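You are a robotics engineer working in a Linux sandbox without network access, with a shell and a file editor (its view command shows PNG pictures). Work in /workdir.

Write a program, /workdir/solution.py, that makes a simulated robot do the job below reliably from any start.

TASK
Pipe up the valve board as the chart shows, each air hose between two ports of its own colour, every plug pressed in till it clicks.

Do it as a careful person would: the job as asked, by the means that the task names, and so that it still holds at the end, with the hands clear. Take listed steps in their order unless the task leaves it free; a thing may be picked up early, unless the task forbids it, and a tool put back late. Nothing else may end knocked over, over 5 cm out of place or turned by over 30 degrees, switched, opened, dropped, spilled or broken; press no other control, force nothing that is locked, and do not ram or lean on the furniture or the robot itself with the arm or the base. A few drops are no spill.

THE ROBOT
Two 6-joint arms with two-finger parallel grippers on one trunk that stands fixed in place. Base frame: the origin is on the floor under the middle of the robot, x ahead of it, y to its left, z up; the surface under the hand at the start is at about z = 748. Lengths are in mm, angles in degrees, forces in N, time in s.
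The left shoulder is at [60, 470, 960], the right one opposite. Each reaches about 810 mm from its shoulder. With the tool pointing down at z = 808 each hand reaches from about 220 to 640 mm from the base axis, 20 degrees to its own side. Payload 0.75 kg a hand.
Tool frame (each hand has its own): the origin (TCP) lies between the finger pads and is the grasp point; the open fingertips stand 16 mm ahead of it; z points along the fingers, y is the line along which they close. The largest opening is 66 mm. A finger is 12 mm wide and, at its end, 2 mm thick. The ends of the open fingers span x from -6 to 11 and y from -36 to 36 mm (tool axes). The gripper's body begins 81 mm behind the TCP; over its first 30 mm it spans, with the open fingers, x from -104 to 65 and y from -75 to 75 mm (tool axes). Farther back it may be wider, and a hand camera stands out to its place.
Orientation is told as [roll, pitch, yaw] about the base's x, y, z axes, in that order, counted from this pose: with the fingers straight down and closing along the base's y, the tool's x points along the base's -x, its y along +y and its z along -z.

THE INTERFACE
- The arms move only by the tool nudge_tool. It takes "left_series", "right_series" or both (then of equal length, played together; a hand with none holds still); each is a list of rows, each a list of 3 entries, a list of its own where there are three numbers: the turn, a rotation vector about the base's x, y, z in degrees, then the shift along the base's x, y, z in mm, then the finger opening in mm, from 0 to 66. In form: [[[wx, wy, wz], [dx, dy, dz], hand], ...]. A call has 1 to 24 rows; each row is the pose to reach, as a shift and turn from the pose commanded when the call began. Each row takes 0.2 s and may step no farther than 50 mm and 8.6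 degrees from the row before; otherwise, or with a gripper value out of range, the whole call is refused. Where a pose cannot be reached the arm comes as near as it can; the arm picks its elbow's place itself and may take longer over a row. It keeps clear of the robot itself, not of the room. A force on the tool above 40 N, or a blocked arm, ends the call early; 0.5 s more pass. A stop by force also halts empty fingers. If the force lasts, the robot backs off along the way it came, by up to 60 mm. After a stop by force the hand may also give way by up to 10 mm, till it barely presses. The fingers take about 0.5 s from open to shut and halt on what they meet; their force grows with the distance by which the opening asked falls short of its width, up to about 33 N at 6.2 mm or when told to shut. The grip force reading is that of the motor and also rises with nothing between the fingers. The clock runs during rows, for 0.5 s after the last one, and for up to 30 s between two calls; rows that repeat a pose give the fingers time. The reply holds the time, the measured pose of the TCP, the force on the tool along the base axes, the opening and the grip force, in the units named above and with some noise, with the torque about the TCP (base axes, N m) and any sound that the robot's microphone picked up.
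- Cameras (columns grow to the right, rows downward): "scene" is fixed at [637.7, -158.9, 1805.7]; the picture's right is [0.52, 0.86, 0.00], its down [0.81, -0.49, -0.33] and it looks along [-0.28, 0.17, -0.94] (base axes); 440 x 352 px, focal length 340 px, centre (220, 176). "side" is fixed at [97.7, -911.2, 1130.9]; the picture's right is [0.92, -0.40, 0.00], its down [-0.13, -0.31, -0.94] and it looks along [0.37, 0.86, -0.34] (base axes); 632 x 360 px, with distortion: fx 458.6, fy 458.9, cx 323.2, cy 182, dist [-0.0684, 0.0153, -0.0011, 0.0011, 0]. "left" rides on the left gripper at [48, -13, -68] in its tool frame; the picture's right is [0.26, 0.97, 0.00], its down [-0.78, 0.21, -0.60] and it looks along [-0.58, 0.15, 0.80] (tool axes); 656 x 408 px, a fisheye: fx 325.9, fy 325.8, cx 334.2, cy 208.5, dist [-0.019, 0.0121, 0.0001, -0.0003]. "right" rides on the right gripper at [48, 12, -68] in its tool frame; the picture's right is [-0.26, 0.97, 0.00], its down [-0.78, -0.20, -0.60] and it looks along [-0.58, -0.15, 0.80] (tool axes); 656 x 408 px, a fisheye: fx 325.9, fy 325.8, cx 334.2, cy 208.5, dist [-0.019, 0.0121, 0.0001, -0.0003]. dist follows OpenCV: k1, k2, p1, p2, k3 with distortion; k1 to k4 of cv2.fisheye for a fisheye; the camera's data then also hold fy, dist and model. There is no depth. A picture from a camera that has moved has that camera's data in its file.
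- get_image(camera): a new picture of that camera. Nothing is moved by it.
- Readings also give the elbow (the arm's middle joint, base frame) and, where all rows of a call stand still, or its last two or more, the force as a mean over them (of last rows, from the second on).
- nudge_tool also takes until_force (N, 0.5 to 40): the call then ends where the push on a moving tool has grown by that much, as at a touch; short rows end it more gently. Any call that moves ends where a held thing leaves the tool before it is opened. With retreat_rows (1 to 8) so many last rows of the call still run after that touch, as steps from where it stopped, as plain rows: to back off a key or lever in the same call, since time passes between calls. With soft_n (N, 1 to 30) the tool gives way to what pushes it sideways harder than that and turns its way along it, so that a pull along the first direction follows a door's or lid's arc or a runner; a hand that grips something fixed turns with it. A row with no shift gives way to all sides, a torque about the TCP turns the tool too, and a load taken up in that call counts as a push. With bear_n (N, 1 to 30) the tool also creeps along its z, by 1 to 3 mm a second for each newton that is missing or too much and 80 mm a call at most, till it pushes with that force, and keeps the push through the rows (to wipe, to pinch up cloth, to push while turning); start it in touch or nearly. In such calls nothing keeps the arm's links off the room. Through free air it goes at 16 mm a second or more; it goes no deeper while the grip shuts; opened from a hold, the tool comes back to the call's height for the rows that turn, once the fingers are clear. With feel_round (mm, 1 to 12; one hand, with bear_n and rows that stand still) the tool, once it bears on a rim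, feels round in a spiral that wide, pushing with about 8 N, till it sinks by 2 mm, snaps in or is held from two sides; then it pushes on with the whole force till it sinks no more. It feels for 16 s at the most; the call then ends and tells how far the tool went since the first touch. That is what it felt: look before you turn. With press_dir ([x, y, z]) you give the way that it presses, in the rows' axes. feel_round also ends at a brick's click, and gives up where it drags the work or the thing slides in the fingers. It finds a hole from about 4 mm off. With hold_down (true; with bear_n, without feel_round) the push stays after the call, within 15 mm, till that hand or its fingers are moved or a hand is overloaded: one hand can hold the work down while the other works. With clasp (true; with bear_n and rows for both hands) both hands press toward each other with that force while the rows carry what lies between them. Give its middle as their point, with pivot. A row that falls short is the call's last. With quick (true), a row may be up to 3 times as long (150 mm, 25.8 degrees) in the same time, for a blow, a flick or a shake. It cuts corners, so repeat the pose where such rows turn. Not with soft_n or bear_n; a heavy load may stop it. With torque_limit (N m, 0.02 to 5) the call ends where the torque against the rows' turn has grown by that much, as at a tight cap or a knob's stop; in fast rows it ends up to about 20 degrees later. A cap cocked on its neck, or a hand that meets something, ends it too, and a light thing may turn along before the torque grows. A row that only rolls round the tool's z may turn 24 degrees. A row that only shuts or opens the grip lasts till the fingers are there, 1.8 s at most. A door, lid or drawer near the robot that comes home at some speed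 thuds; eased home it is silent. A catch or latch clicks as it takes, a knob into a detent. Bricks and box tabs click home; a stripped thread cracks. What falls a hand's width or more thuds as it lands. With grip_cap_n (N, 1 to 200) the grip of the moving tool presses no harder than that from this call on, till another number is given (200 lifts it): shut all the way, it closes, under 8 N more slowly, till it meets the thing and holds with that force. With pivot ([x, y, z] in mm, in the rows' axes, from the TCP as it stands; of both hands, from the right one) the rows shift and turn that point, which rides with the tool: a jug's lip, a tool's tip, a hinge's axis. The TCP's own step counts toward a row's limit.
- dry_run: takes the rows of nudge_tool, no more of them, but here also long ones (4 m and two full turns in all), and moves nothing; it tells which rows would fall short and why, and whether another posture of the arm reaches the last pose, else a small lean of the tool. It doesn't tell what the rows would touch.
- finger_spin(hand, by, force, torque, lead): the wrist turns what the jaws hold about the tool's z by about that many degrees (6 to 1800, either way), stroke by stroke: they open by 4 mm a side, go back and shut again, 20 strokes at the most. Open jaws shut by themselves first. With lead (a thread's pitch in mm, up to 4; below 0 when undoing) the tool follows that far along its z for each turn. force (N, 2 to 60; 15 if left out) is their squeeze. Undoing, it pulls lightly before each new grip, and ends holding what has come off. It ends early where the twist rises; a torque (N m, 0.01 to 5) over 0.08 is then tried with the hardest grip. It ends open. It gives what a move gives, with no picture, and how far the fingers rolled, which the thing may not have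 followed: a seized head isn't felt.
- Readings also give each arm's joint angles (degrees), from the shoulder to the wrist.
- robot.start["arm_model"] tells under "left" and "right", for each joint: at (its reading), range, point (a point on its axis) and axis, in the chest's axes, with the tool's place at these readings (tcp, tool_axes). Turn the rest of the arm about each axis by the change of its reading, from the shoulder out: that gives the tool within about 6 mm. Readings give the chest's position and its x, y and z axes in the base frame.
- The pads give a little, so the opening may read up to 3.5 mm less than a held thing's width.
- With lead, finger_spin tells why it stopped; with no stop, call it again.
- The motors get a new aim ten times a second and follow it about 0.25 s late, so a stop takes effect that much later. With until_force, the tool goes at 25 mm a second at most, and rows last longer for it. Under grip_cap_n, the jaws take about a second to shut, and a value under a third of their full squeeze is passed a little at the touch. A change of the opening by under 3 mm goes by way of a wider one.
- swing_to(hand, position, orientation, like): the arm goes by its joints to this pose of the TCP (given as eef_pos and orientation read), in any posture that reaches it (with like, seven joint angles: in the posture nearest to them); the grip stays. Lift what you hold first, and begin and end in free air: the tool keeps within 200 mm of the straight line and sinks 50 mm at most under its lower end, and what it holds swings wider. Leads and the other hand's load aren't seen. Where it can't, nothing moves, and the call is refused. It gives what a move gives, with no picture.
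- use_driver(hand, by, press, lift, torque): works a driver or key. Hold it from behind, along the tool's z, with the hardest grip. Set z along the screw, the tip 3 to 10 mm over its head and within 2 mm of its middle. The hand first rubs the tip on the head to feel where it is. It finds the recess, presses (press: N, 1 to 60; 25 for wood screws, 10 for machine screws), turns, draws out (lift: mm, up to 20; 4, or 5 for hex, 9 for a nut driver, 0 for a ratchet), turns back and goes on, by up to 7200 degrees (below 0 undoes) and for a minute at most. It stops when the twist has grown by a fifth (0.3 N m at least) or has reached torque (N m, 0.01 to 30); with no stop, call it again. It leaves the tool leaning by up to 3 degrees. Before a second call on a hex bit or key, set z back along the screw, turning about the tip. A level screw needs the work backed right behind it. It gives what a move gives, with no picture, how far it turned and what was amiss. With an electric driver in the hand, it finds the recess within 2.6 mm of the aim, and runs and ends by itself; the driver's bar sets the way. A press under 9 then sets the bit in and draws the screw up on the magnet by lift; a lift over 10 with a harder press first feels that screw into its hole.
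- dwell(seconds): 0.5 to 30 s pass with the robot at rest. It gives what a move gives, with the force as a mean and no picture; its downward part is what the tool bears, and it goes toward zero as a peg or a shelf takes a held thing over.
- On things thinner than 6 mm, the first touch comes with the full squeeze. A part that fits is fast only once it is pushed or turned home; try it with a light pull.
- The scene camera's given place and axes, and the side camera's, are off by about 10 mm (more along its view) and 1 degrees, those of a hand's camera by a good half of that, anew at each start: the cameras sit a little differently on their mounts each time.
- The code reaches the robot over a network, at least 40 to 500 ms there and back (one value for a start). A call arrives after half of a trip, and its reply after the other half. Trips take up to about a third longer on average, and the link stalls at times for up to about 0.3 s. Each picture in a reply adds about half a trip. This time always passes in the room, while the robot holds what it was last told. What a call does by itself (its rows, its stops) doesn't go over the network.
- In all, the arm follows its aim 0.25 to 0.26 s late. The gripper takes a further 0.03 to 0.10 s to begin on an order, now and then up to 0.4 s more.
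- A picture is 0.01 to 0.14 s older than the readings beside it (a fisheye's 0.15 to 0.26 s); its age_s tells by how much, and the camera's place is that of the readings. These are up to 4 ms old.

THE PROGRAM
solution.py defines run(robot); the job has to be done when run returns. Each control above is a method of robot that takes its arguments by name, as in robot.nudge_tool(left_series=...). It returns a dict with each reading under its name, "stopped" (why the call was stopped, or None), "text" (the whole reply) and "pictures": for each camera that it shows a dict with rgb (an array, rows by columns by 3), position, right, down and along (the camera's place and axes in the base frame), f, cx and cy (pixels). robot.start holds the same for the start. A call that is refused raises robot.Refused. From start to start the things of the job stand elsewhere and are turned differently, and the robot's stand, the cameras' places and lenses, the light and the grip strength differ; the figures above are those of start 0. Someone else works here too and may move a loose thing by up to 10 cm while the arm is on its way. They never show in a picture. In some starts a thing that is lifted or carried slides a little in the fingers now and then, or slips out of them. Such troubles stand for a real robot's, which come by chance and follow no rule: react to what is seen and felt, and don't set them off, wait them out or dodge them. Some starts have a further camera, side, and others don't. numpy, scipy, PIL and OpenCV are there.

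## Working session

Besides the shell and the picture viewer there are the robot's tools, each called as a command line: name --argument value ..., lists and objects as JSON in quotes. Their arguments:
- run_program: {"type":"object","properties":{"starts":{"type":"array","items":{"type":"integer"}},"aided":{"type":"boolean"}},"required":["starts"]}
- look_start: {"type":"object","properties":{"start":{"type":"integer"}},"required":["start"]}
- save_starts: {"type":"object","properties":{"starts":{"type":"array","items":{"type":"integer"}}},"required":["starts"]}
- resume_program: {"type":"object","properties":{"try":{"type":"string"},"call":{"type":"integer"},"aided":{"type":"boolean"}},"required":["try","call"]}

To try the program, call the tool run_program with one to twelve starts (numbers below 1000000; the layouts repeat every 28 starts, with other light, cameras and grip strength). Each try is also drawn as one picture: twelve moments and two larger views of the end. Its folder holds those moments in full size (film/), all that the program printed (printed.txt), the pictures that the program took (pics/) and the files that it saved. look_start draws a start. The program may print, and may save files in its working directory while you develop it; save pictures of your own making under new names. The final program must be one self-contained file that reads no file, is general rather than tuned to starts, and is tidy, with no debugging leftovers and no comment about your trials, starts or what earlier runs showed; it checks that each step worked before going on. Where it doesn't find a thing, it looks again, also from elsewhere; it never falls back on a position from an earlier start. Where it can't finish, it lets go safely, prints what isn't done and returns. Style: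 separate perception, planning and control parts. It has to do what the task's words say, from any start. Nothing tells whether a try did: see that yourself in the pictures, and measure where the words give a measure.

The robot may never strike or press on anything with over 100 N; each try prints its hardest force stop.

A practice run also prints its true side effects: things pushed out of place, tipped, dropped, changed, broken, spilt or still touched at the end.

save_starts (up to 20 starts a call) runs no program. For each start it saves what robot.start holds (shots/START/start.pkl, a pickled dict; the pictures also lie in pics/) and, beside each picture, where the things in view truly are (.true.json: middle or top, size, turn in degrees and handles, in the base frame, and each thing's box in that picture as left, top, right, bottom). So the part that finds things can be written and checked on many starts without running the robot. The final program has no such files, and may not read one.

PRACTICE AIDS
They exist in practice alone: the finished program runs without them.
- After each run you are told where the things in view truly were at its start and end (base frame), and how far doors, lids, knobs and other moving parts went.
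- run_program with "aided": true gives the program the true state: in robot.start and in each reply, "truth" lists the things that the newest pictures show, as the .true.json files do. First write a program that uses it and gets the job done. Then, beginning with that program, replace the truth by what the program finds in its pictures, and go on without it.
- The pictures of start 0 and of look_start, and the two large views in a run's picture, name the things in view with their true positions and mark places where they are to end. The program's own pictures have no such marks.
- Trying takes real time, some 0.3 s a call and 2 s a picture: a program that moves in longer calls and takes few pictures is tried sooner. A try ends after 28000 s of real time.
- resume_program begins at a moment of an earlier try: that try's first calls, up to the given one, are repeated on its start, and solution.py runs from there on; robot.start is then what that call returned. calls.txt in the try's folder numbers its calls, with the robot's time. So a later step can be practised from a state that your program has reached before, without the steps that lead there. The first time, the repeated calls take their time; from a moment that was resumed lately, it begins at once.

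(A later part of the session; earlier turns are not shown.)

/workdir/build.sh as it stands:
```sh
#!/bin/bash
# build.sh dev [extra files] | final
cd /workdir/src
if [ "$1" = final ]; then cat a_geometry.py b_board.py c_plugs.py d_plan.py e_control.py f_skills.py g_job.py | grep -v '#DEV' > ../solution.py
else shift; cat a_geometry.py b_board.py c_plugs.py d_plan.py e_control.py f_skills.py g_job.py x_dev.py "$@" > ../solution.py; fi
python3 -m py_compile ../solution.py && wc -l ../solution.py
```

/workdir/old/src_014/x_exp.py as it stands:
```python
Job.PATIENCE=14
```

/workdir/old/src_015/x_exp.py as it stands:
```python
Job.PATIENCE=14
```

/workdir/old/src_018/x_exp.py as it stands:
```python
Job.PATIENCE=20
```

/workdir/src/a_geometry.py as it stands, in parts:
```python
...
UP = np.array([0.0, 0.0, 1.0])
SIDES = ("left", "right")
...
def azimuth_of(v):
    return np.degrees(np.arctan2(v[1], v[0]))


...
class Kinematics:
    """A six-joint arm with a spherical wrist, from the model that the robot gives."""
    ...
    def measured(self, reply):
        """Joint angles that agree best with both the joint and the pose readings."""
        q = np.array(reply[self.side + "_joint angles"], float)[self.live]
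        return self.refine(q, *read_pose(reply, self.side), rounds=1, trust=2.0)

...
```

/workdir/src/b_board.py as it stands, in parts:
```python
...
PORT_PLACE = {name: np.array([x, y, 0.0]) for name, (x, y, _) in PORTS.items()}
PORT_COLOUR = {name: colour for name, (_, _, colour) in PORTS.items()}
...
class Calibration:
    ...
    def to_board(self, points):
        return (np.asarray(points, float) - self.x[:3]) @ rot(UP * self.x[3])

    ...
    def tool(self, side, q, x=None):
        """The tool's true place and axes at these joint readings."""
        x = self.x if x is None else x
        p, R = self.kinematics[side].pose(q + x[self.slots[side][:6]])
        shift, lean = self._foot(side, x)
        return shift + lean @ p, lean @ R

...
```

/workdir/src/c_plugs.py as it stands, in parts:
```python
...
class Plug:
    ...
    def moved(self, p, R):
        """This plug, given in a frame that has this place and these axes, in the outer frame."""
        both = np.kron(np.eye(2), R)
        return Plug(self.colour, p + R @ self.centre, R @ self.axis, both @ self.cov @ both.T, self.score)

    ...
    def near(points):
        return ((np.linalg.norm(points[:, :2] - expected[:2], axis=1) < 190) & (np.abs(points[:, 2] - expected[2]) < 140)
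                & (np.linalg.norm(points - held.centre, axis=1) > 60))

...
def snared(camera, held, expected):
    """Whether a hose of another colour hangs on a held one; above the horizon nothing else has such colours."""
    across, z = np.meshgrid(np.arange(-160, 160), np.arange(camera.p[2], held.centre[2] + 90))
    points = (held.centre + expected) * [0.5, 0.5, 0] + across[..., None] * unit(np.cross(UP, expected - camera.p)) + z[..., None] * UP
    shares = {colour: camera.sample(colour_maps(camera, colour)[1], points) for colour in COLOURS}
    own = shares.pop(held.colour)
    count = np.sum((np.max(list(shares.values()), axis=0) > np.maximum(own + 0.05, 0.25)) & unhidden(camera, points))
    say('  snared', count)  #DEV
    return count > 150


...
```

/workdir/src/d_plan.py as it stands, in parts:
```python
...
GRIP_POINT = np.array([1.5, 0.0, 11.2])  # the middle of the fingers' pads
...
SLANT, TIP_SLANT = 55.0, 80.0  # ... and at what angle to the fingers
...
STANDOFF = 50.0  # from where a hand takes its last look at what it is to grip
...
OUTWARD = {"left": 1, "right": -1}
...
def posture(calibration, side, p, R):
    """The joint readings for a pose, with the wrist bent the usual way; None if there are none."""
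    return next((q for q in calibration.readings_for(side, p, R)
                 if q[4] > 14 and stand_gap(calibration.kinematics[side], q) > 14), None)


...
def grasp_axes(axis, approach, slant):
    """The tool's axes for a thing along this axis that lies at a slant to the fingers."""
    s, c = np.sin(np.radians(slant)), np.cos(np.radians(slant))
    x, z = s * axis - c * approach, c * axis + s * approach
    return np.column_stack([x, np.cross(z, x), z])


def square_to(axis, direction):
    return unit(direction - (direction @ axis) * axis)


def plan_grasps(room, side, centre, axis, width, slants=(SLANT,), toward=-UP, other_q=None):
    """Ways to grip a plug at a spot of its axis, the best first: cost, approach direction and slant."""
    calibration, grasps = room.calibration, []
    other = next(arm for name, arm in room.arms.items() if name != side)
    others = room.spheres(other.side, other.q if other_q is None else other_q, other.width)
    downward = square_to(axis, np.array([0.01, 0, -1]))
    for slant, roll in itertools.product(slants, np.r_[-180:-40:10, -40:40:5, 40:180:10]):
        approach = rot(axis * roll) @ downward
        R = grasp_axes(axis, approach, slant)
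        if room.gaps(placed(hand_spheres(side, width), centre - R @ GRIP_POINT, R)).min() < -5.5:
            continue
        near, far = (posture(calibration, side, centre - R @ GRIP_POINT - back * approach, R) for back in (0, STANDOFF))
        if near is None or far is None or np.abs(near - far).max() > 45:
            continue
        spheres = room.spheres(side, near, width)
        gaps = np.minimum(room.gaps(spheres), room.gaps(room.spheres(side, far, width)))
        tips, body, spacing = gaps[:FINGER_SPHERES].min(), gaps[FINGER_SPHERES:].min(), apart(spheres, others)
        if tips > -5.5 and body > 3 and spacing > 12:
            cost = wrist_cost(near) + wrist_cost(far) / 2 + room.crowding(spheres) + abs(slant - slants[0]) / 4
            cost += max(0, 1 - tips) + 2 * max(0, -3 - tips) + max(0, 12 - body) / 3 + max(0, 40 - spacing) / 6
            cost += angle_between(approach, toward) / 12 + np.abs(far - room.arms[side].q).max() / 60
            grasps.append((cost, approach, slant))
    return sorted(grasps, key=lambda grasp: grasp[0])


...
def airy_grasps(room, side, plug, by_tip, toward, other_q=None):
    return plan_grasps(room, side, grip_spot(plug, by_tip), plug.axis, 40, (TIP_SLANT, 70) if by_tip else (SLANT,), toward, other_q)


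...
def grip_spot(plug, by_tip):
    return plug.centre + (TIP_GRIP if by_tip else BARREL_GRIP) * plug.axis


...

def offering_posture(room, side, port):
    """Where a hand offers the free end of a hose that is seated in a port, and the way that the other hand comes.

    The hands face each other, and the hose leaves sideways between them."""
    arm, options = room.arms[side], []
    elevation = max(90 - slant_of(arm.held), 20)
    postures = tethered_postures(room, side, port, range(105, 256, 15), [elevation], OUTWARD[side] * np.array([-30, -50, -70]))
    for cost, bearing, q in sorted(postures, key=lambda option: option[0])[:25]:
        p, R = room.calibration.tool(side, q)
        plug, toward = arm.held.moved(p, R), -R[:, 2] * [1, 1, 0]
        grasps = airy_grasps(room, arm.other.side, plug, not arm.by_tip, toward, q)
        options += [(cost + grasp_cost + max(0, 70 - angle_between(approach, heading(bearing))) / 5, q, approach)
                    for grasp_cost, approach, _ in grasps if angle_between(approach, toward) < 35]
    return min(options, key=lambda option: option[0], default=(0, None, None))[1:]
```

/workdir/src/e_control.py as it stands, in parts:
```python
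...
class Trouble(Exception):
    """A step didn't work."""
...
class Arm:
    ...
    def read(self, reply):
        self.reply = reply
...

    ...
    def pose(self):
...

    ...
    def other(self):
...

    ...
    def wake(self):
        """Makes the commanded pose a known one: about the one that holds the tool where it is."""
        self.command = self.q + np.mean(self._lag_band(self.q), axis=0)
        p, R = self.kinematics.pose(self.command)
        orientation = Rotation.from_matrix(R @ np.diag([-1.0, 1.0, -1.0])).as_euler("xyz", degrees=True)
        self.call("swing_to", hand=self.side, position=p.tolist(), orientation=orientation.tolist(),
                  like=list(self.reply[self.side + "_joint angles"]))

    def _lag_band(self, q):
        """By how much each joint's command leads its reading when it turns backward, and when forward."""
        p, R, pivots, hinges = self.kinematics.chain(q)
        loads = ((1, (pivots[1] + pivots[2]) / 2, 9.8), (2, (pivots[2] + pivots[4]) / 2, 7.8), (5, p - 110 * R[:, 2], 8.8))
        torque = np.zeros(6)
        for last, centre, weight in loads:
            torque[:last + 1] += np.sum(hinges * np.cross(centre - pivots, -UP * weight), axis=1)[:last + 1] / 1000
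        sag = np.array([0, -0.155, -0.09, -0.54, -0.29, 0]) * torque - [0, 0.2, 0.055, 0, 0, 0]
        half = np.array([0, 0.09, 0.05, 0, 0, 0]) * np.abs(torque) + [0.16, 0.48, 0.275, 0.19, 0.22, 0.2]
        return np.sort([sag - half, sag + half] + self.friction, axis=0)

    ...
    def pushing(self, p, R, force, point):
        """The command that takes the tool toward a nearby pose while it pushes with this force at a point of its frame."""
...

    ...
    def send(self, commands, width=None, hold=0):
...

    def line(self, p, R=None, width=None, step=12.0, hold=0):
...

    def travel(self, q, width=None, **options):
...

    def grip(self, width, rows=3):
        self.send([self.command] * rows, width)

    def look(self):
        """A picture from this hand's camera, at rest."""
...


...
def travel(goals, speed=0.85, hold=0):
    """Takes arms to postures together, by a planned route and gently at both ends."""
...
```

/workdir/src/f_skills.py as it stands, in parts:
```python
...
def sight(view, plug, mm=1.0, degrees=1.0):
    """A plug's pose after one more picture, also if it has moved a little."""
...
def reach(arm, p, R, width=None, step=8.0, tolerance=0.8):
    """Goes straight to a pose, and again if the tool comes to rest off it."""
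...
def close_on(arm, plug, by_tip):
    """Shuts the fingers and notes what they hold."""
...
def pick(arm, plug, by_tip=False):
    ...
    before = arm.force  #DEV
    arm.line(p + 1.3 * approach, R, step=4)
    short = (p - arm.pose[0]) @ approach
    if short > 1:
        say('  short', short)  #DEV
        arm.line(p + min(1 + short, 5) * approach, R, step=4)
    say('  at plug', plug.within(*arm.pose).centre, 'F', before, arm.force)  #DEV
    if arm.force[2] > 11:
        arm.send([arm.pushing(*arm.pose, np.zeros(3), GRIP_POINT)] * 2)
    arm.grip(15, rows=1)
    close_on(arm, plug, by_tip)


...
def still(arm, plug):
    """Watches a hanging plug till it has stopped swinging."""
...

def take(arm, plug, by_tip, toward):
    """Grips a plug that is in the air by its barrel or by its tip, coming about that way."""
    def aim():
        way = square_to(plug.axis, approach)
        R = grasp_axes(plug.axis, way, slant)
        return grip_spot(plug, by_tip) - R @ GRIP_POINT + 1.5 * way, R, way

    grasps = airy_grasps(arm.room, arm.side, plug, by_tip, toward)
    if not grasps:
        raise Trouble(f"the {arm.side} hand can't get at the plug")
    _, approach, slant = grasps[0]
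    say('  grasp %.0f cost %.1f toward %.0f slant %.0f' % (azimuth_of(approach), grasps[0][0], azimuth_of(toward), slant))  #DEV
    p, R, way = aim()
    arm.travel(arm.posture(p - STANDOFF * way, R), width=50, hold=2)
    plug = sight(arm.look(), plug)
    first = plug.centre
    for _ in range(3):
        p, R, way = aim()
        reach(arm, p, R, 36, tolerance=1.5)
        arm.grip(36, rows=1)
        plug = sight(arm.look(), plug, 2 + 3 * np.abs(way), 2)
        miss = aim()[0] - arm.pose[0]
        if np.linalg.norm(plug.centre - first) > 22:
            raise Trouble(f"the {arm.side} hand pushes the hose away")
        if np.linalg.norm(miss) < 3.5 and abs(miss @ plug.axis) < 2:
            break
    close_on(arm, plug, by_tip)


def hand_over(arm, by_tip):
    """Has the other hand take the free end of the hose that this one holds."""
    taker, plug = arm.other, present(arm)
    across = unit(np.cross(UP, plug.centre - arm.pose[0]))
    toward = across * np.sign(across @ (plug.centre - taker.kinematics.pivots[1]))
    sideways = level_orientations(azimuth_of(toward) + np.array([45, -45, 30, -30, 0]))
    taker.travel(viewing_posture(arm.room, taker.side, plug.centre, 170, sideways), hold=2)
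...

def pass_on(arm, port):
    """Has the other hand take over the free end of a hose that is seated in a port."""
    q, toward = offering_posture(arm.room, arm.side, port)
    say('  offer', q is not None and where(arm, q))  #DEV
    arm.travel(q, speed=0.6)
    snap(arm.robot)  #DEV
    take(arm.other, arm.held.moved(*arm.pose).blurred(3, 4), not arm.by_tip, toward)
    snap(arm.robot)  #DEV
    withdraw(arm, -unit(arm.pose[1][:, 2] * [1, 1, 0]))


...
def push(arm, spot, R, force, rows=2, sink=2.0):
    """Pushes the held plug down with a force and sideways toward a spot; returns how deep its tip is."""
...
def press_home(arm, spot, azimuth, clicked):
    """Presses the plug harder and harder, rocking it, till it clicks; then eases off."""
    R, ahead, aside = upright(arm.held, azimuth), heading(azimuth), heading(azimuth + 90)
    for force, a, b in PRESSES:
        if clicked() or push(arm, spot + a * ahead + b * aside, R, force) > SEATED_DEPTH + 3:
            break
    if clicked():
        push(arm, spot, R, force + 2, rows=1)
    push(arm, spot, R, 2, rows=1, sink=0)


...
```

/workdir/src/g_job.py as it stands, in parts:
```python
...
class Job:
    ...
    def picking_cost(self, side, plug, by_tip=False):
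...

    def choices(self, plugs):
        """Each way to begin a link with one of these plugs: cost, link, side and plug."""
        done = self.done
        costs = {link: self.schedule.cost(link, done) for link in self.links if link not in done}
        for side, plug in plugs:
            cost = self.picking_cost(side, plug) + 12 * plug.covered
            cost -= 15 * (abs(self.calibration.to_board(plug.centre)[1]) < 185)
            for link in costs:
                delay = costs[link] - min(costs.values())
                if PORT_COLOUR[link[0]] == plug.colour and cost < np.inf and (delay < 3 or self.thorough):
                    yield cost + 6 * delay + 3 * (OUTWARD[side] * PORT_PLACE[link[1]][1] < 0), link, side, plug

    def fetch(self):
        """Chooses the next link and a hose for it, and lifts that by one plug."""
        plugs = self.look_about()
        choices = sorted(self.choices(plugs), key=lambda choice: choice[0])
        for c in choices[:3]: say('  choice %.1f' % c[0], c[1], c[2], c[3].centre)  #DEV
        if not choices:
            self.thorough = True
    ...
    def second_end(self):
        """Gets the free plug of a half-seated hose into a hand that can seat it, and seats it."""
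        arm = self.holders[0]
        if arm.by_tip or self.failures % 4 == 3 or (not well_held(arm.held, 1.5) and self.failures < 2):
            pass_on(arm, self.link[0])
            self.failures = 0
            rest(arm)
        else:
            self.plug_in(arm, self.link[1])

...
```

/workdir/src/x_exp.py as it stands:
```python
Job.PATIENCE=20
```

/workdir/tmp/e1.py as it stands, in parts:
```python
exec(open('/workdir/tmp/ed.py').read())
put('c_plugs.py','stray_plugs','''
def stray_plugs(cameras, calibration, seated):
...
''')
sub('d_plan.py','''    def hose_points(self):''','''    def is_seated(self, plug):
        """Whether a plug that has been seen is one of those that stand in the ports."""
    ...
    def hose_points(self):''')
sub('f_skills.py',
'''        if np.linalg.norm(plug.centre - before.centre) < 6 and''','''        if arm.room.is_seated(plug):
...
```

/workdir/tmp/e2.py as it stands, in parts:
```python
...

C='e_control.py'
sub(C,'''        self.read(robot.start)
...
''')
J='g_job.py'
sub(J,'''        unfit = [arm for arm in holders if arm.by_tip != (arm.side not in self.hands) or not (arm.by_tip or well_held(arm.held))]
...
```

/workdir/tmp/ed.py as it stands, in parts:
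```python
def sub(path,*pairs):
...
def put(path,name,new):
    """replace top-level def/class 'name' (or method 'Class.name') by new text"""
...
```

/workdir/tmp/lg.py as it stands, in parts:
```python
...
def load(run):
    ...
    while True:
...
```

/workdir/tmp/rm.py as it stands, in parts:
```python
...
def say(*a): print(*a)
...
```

```bash
cd /workdir && cat tmp/ed.py | head -30 && python3 - <<'E'
exec(open('/workdir/tmp/ed.py').read())
sub('c_plugs.py','np.maximum(own + 0.05, 0.25)','np.maximum(own + 0.05, 0.35)')
sub('d_plan.py','def plan_grasps(room, side, centre, axis, width, slants=(SLANT,), toward=-UP, other_q=None):\n    """Ways to grip a plug at a spot of its axis, the best first: cost, approach direction and slant."""',
 'def plan_grasps(room, side, centre, axis, width, slants, toward=-UP, other_q=None, bend=0.0):\n    """Ways to grip a plug at a spot of its axis, the best first: cost, approach direction and slant.\n\n    The elbow stays bent by so many degrees at least, which leaves reach to spare."""',
 'if near is None or far is None or np.abs(near - far).max() > 45:','if near is None or far is None or np.abs(near - far).max() > 45 or near[2] < bend:',
 '    return plan_grasps(room, side, grip_spot(plug, by_tip), plug.axis, 40, (TIP_SLANT, 70) if by_tip else (SLANT,), toward, other_q)',
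 '    slants = (TIP_SLANT, 70) if by_tip else (SLANT,)\n    return plan_grasps(room, side, grip_spot(plug, by_tip), plug.axis, 40, slants, toward, other_q, bend=32)',
 'def offering_posture(room, side, port):','def offering_posture(room, side, port, elsewhere):',
 "        p, R = room.calibration.tool(side, q)\n        plug, toward = arm.held.moved(p, R), -R[:, 2] * [1, 1, 0]",
 "        cost += 10 * (elsewhere and np.abs(q - arm.q).max() < 15)\n        p, R = room.calibration.tool(side, q)\n        plug, toward = arm.held.moved(p, R), -R[:, 2] * [1, 1, 0]")
sub('e_control.py','    def grip(self, width, rows=3):','''    def ease(self):
        """Takes the push off the tool and leaves it where it is."""
        self.send([self._holding_command()] * 2)

    def grip(self, width, rows=3):''',
 '        self.command = self.q + np.mean(self._lag_band(self.q), axis=0)\n','        self.command = self._holding_command()\n',
 '    def _lag_band(self, q):','''    def _holding_command(self):
        return self.q + np.mean(self._lag_band(self.q), axis=0)

    def _lag_band(self, q):''')
sub('f_skills.py','        arm.send([arm.pushing(*arm.pose, np.zeros(3), GRIP_POINT)] * 2)','        arm.ease()',
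 '    push(arm, spot, R, 2, rows=1, sink=0)','    arm.ease()',
 'def pass_on(arm, port):','def pass_on(arm, port, elsewhere):','offering_posture(arm.room, arm.side, port)','offering_posture(arm.room, arm.side, port, elsewhere)')
put('f_skills.py','take','''def take(arm, plug, by_tip, toward):
    """Grips a plug that is in the air by its barrel or by its tip, coming about that way; else the hand backs off."""
    def aim():
        way = square_to(plug.axis, approach)
        R = grasp_axes(plug.axis, way, slant)
        return grip_spot(plug, by_tip) - R @ GRIP_POINT + 1.5 * way, R, way

    grasps = airy_grasps(arm.room, arm.side, plug, by_tip, toward)
    if not grasps:
        raise Trouble(f"the {arm.side} hand can't get at the plug")
    _, approach, slant = grasps[0]
    say('  grasp %.0f cost %.1f toward %.0f slant %.0f' % (azimuth_of(approach), grasps[0][0], azimuth_of(toward), slant))  #DEV
    p, R, way = aim()
    arm.travel(arm.posture(p - STANDOFF * way, R), width=50, hold=2)
    plug = sight(arm.look(), plug)
    first, standoff = plug.centre, arm.pose
    try:
        for _ in range(4):
            p, R, way = aim()
            reach(arm, p, R, 36, tolerance=1.5)
            arm.grip(36, rows=1)
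            before, plug = plug, sight(arm.look(), plug, 2 + 3 * np.abs(way), 2)
            if np.linalg.norm(plug.centre - before.centre) > 7:
                plug = still(arm, plug)
            miss = aim()[0] - arm.pose[0]
            if (np.linalg.norm(miss) < 3.5 and abs(miss @ plug.axis) < 2) or np.linalg.norm(plug.centre - first) > 22:
                break
        if np.linalg.norm(miss) > 6:
            raise Trouble(f"the {arm.side} hand pushes the hose away")
        close_on(arm, plug, by_tip)
    except Trouble:
        arm.grip(44)
        arm.line(*standoff)
        raise
''')
sub('g_job.py','pass_on(arm, self.link[0])','pass_on(arm, self.link[0], elsewhere=self.failures > 0)')
put('g_job.py','Job.choices','''    def choices(self, plugs):
        """Each way to begin a link with one of these plugs: cost, link, side and plug.

        A hose that is missing from the table and lies on the board comes first, being in the way there."""
        done = self.done
        costs = {link: self.schedule.cost(link, done) for link in self.links if link not in done}
        on_table = [plug for _, plug in plugs if abs(self.calibration.to_board(plug.centre)[1]) > 185]
        for side, plug in plugs:
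            links = [link for link in costs if PORT_COLOUR[link[0]] == plug.colour]
            cost = self.picking_cost(side, plug) + 12 * plug.covered
            if plug not in on_table:
                missing = 2 * len(links) - sum(other.colour == plug.colour for other in on_table)
                cost += -15 if missing > 1 and self.failures < 3 else 10
            for link in links:
                delay = costs[link] - min(costs.values())
                if cost < np.inf and (delay < 3 or self.thorough):
                    yield cost + 6 * delay + 3 * (OUTWARD[side] * PORT_PLACE[link[1]][1] < 0), link, side, plug
''')
E
grep -n "class Plug" -A12 src/c_plugs.py; python3 - <<'E'
import json,glob,collections
for s in (0,5,11):
    f=glob.glob('/workdir/shots/%d/*scene*.true.json'%s)+glob.glob('/workdir/shots/%d/pics/*scene*.true.json'%s)
    if f:
        t=json.load(open(f[0])); t=t['things'] if isinstance(t,dict) else t
        print(collections.Counter(x['name'] for x in t if 'hose' in x['name']))
E
grep -n "^PORTS" -A8 src/b_board.py
```

```text
def sub(path,*pairs):
    s=open('/workdir/src/'+path).read()
    for a,b in zip(pairs[::2],pairs[1::2]):
        assert s.count(a)==1,(path,s.count(a),a[:60]); s=s.replace(a,b)
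    open('/workdir/src/'+path,'w').write(s)
def put(path,name,new):
    """replace top-level def/class 'name' (or method 'Class.name') by new text"""
    import re
    s=open('/workdir/src/'+path).read()
    if '.' in name:
        c,m=name.split('.'); i0=s.index('class '+c); r=re.compile(r'^    def '+m+r'\(.*?(?=^    def |^    @|^\n\n\S|\Z)',re.S|re.M).search(s,i0)
        tail='\n' if s[r.end():].startswith('    ') else ''
        s=s[:r.start()]+new.strip('\n')+'\n'+tail+s[r.end():] if new else s[:r.start()]+s[r.end():]
    else:
        r=re.compile(r'^(def|class) '+name+r'\b.*?(?=^\n\n\S|\Z)',re.S|re.M).search(s)
        s=s[:r.start()]+new.strip('\n')+'\n'+s[r.end():] if new else s[:r.start()]+s[r.end()+2:]
    open('/workdir/src/'+path,'w').write(s)
25:class Plug:
26-    """A plug's estimated pose: its barrel's middle, the direction of its tip, and their covariance."""
27-
28-    def __init__(self, colour, centre, axis, cov=None, score=0.0):
29-        self.colour, self.centre, self.axis, self.score = colour, np.array(centre, float), unit(axis), score
30-        self.cov = np.zeros((6, 6)) if cov is None else cov
31-        self.room, self.covered = 7.0, 0.0  # the free width beside a lying plug; how much of its hose is under others
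32-
33-    @property
34-    def tip(self):
35-        return self.centre + TIP_END * self.axis
36-
37-    def blurred(self, mm, degrees):
Counter({'blue hose plug': 4, 'yellow hose plug': 4, 'blue air hose': 3, 'red hose plug': 2, 'yellow air hose': 2, 'red air hose': 1})
Counter({'blue hose plug': 4, 'yellow hose plug': 4, 'blue air hose': 3, 'red hose plug': 2, 'yellow air hose': 2, 'red air hose': 1})
Counter({'blue hose plug': 4, 'yellow hose plug': 4, 'blue air hose': 3, 'red hose plug': 2, 'yellow air hose': 2, 'red air hose': 1})
8:PORTS = {
9-    "P": (0, 132, "red"), "1A": (0, 88, "blue"), "1B": (0, 44, "yellow"), "2A": (0, 0, "blue"),
10-    "2B": (0, -44, "yellow"), "3A": (0, -88, "blue"), "3B": (0, -132, "yellow"),
11-    "DOOR A": (-115, 143, "blue"), "DOOR B": (-115, 67, "yellow"),
12-    "CLAMP A": (-115, -37, "blue"), "CLAMP B": (-115, -113, "yellow"),
13-    "REGULATOR": (-198, 105.2, "red"), "SHUTTLE A": (-198, 3, "blue"), "SHUTTLE B": (-198, -73, "yellow"),
14-}
15-PORT_PLACE = {name: np.array([x, y, 0.0]) for name, (x, y, _) in PORTS.items()}
16-PORT_COLOUR = {name: colour for name, (_, _, colour) in PORTS.items()}
```

```bash
cd /workdir && ./build.sh dev x_exp.py && (OMP_NUM_THREADS=1 python3 tmp/fk.py 11 1 > tmp/fk_a.txt 2>&1 & OMP_NUM_THREADS=1 python3 tmp/fk.py 17 19 > tmp/fk_b.txt 2>&1; wait); tail -n 12 tmp/fk_a.txt tmp/fk_b.txt | cut -c1-220
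```

```text
2442 ../solution.py
==> tmp/fk_a.txt <==
All 7 hoses are plugged in as the chart shows.
11
   131s
   [568 942s] END cpu 122
All 7 hoses are plugged in as the chart shows.
1
   134s
   [568 945s] END cpu 251

==> tmp/fk_b.txt <==
All 7 hoses are plugged in as the chart shows.
17
   127s
   [557 922s] END cpu 122
All 7 hoses are plugged in as the chart shows.
19
   131s
   [570 944s] END cpu 248
```

```bash
cd /workdir && cat > tmp/tq.py <<'E'
import sys,re,glob,numpy as np
exec(open('/workdir/tmp/lg.py').read())
out=[]
for d in sorted(glob.glob('/workdir/runs/018_*')):
    run=d.split('/')[-1]; L=open(d+'/log.txt').read().splitlines()
    start,log=load(run); K={s:Kinematics(start,s) for s in SIDES}
    for i,l in enumerate(L):
        if re.search(r'\]   grasp ',l):
            for m in L[i:]:
                if 'TROUBLE' in m: break
                if 'closed' in m:
                    n=int(re.match(r'\[(\d+)',m).group(1)); name,kw,r=log[n]; side=[k for k in kw if 'series' in k][0][:-7]
                    out.append(round(K[side].measured(r)[2])); break
print(sorted(out))
E
python3 tmp/tq.py
```

```text
[61, 68, 70, 70, 70, 71, 71, 72, 72, 72, 72, 72, 73, 73, 73, 73, 73, 74, 74, 74, 74, 75, 75, 75, 75, 76, 76, 76, 76, 76, 76, 76, 77, 77, 77, 77, 78, 78, 78, 78, 78, 78, 78, 78, 78, 78, 79, 79, 79, 79, 80, 80, 80, 80, 80, 81, 81, 81, 81, 81, 82, 82, 82, 82, 83, 83, 83, 83, 83, 84, 84, 84, 85, 85, 85, 85, 85, 86, 87, 95]
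```

```bash
cd /workdir && ./build.sh final && grep -n "say(\|snap(\|state(\|DEV" solution.py | head; python3 -m pyflakes solution.py 2>/dev/null | head
```

```text
2353 ../solution.py
```

run_program --starts '[101,111]'

```text
start 101: the program ran to its end; ended at 1313 s after 615 calls; force stops 0; side effects: none; picture: runs/019_start101/film.png
truly, at the start (base frame, mm): red air hose middle [391.0, 412.0, 746.0]; red hose plug middle [357.0, 288.0, 746.0], turned -1.0 degrees; red hose plug middle [479.0, 314.0, 747.0], turned 22.0 degrees; blue air hose middle [424.0, 340.0, 744.0]; blue hose plug middle [359.0, 238.0, 746.0], turned -20.0 degrees; blue hose plug middle [411.0, 220.0, 746.0], turned -17.0 degrees; yellow air hose middle [411.0, -346.0, 744.0]; yellow hose plug middle [383.0, -230.0, 746.0], turned 2.0 degrees; yellow hose plug middle [429.0, -228.0, 746.0], turned 2.0 degrees; blue air hose middle [498.0, -402.0, 744.0]; blue hose plug middle [475.0, -285.0, 746.0], turned 1.0 degrees; blue hose plug middle [521.0, -284.0, 746.0], turned 0.0 degrees; yellow air hose middle [513.0, 387.0, 744.0]; yellow hose plug middle [505.0, 268.0, 746.0], turned 7.0 degrees; yellow hose plug middle [551.0, 273.0, 746.0], turned 7.0 degrees; blue air hose middle [704.0, 350.0, 744.0]
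truly, at the end (base frame, mm): red air hose middle [491.0, 103.0, 907.0]; red hose plug middle [583.0, 132.0, 803.0], turned 146.0 degrees; red hose plug middle [385.0, 105.0, 803.0], turned -120.0 degrees; blue air hose middle [484.0, 48.0, 904.0]; blue hose plug middle [385.0, 3.0, 803.0], turned 64.0 degrees; blue hose plug middle [583.0, 88.0, 803.0], turned 118.0 degrees; yellow air hose middle [535.0, -106.0, 915.0]; yellow hose plug middle [583.0, -132.0, 803.0], turned 118.0 degrees; yellow hose plug middle [468.0, -113.0, 803.0], turned 21.0 degrees; blue air hose middle [515.0, 63.0, 898.0]; blue hose plug middle [468.0, 143.0, 803.0], turned 120.0 degrees; blue hose plug middle [583.0, 0.0, 803.0], turned 100.0 degrees; yellow air hose middle [514.0, 9.0, 915.0]; yellow hose plug middle [468.0, 67.0, 803.0], turned -133.0 degrees; yellow hose plug middle [583.0, -44.0, 803.0], turned -64.0 degrees; blue air hose middle [533.0, -62.0, 917.0]
All 7 hoses are plugged in as the chart shows.

start 111: the program ran to its end; ended at 1222 s after 605 calls; force stops 0; side effects: none; picture: runs/019_start111/film.png
truly, at the start (base frame, mm): red air hose middle [291.0, 308.0, 744.0]; red hose plug middle [271.0, 190.0, 746.0], turned 2.0 degrees; red hose plug middle [317.0, 191.0, 746.0], turned 2.0 degrees; blue air hose middle [382.0, 295.0, 744.0]; blue hose plug middle [362.0, 177.0, 746.0], turned 2.0 degrees; blue hose plug middle [408.0, 179.0, 746.0], turned 2.0 degrees; yellow air hose middle [384.0, -419.0, 745.0]; yellow hose plug middle [280.0, -350.0, 746.0], turned 44.0 degrees; yellow hose plug middle [351.0, -299.0, 746.0], turned 29.0 degrees; blue air hose middle [435.0, -418.0, 747.0]; blue hose plug middle [461.0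, -300.0, 747.0], turned -24.0 degrees; blue hose plug middle [476.0, -310.0, 746.0], turned -10.0 degrees; yellow air hose middle [446.0, 332.0, 744.0]; yellow hose plug middle [457.0, 212.0, 746.0], turned 16.0 degrees; yellow hose plug middle [501.0, 225.0, 746.0], turned 16.0 degrees; blue air hose middle [599.0, 342.0, 744.0]
truly, at the end (base frame, mm): red air hose middle [429.0, 78.0, 899.0]; red hose plug middle [335.0, 55.0, 803.0], turned 88.0 degrees; red hose plug middle [532.0, 82.0, 803.0], turned 118.0 degrees; blue air hose middle [485.0, -110.0, 916.0]; blue hose plug middle [418.0, -87.0, 803.0], turned -169.0 degrees; blue hose plug middle [533.0, -138.0, 803.0], turned -73.0 degrees; yellow air hose middle [444.0, -73.0, 905.0]; yellow hose plug middle [335.0, -123.0, 803.0], turned 31.0 degrees; yellow hose plug middle [533.0, -6.0, 803.0], turned -52.0 degrees; blue air hose middle [432.0, 1.0, 907.0]; blue hose plug middle [335.0, -47.0, 803.0], turned -123.0 degrees; blue hose plug middle [533.0, 38.0, 803.0], turned -66.0 degrees; yellow air hose middle [465.0, -38.0, 915.0]; yellow hose plug middle [418.0, 17.0, 803.0], turned -131.0 degrees; yellow hose plug middle [533.0, -94.0, 803.0], turned -54.0 degrees; blue air hose middle [459.0, 8.0, 908.0]
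All 7 hoses are plugged in as the chart shows.
```

View /workdir/runs/019_start101/film.png

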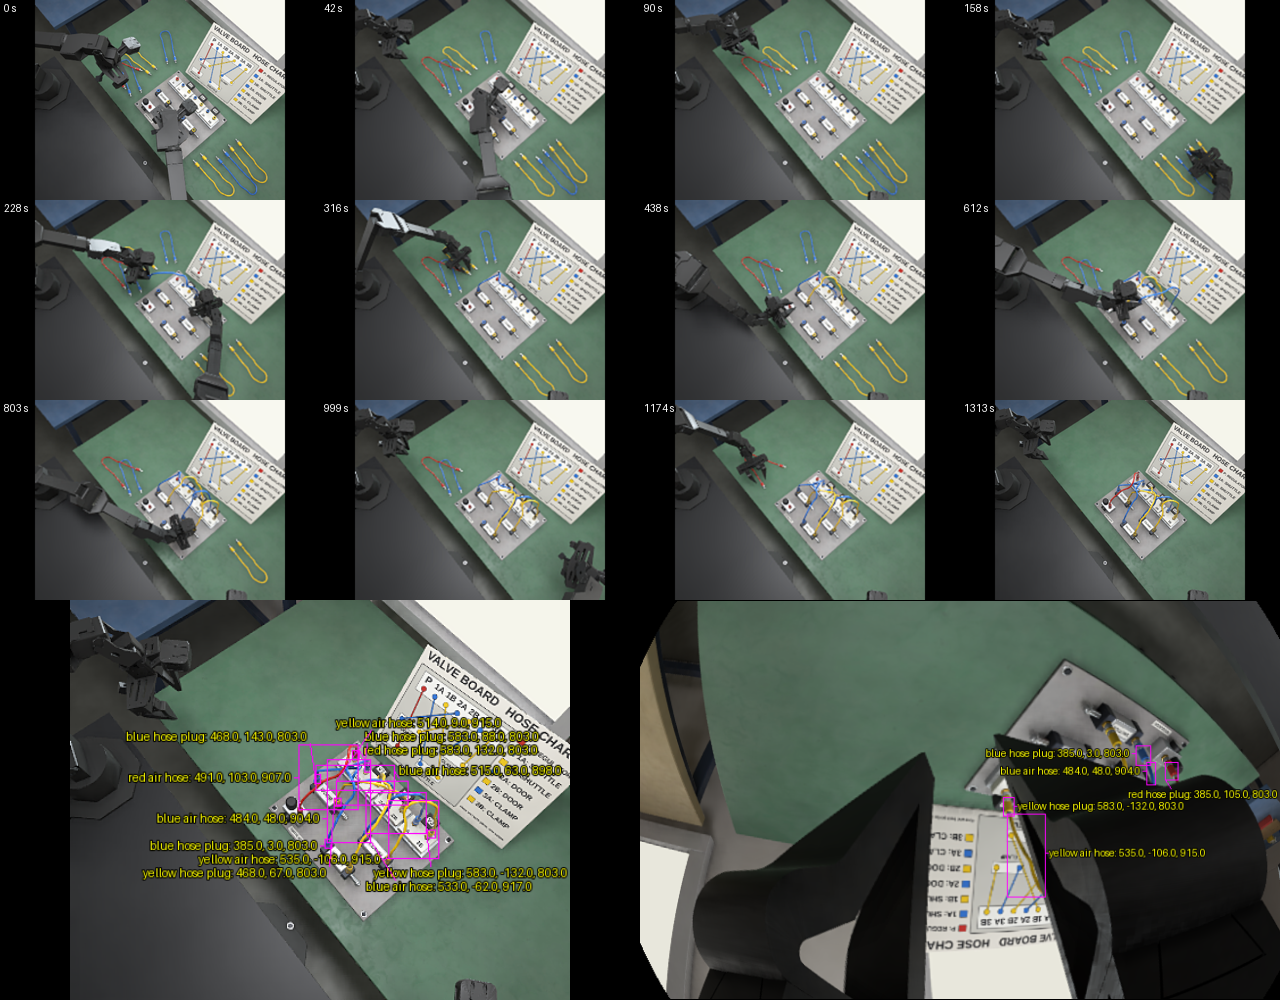

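```bash
cd /workdir && ls runs/019_start101 runs/019_start101/film && cat runs/019_start101/printed.txt && cat tmp/S
```

```text
runs/019_start101:
calls.txt
film
film.png
pics
printed.txt
solution.py

runs/019_start101/film:
00_0s.png
01_42s.png
02_90s.png
03_158s.png
04_228s.png
05_316s.png
06_438s.png
07_612s.png
08_803s.png
09_999s.png
10_1174s.png
11_1313s.png
All 7 hoses are plugged in as the chart shows.
#!/bin/bash
# S run-prefix : summary of each run
for d in /workdir/runs/$1*; do echo "== $(basename $d)"; grep -E 'LINK|TROUBLE|DONE|END|Error|thud|limit|left the tool|SEAT' $d/log.txt | sed -E "s/\(np.float.*//; s/ +/ /g; s/[][']//g; s/; the commanded.*//; s/\(the readings.*//; s/^([0-9]+) [0-9]+s/\1/; s/TROUBLE/!!/; s/SEAT (.)[a-z]+ ([^-0-9]*[0-9]?[A-Z]+|P|REGULATOR) (-?[0-9]+).*/\1:\2@\3/; s/LINK \(([^,]*),[^)]*\) \((.)[a-z]*, (.)[a-z]*\) (.)[a-z]* (-?[0-9]+)[^ ]* (-?[0-9]+).*/\n  \1 \2\3 from \4(\5,\6)/; s/stopped in row [0-9]+ //; s/the force on the tool passed its limit at/F/" | grep -v 'TEXT.*hand)' | tr '\n' '|' | sed 's/|  /\n /g; s/|/ | /g'; echo; done
```

```bash
cd /workdir && for d in runs/017_* runs/018_* runs/019_*; do echo $d $(stat -c %y $d/film.png | cut -c12-19) $(ls $d/pics | wc -l) $(stat -c %y $d/pics/$(ls $d/pics | head -1) | cut -c12-19); done; head -5 runs/019_start101/calls.txt; uptime
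```

```text
runs/017_start28 00:00:00 300 00:00:00
runs/017_start31 00:00:00 294 00:00:00
runs/017_start34 00:00:00 314 00:00:00
runs/017_start35 00:00:00 292 00:00:00
runs/017_start37 00:00:00 324 00:00:00
runs/017_start44 00:00:00 298 00:00:00
runs/017_start55 00:00:00 372 00:00:00
runs/017_start67 00:00:00 342 00:00:00
runs/018_start57 00:00:00 344 00:00:00
runs/018_start58 00:00:00 292 00:00:00
runs/018_start60 00:00:00 334 00:00:00
runs/018_start61 00:00:00 318 00:00:00
runs/018_start64 00:00:00 312 00:00:00
runs/018_start66 00:00:00 294 00:00:00
runs/018_start71 00:00:00 304 00:00:00
runs/018_start73 00:00:00 258 00:00:00
runs/018_start74 00:00:00 376 00:00:00
runs/018_start77 00:00:00 294 00:00:00
runs/018_start82 00:00:00 360 00:00:00
runs/018_start83 00:00:00 634 00:00:00
runs/019_start101 00:00:00 280 00:00:00
runs/019_start111 00:00:00 276 00:00:00
1 0.9 s swing_to
2 2.0 s swing_to
3 6.8 s nudge_tool
4 9.3 s nudge_tool
5 9.6 s get_image
 07:50:32 up 13:10,  0 users,  load average: 0.19, 0.18, 0.20
```

```bash
cd /workdir && cp solution.py old/final_019.py && ./build.sh dev x_exp.py
```

```text
2442 ../solution.py
```

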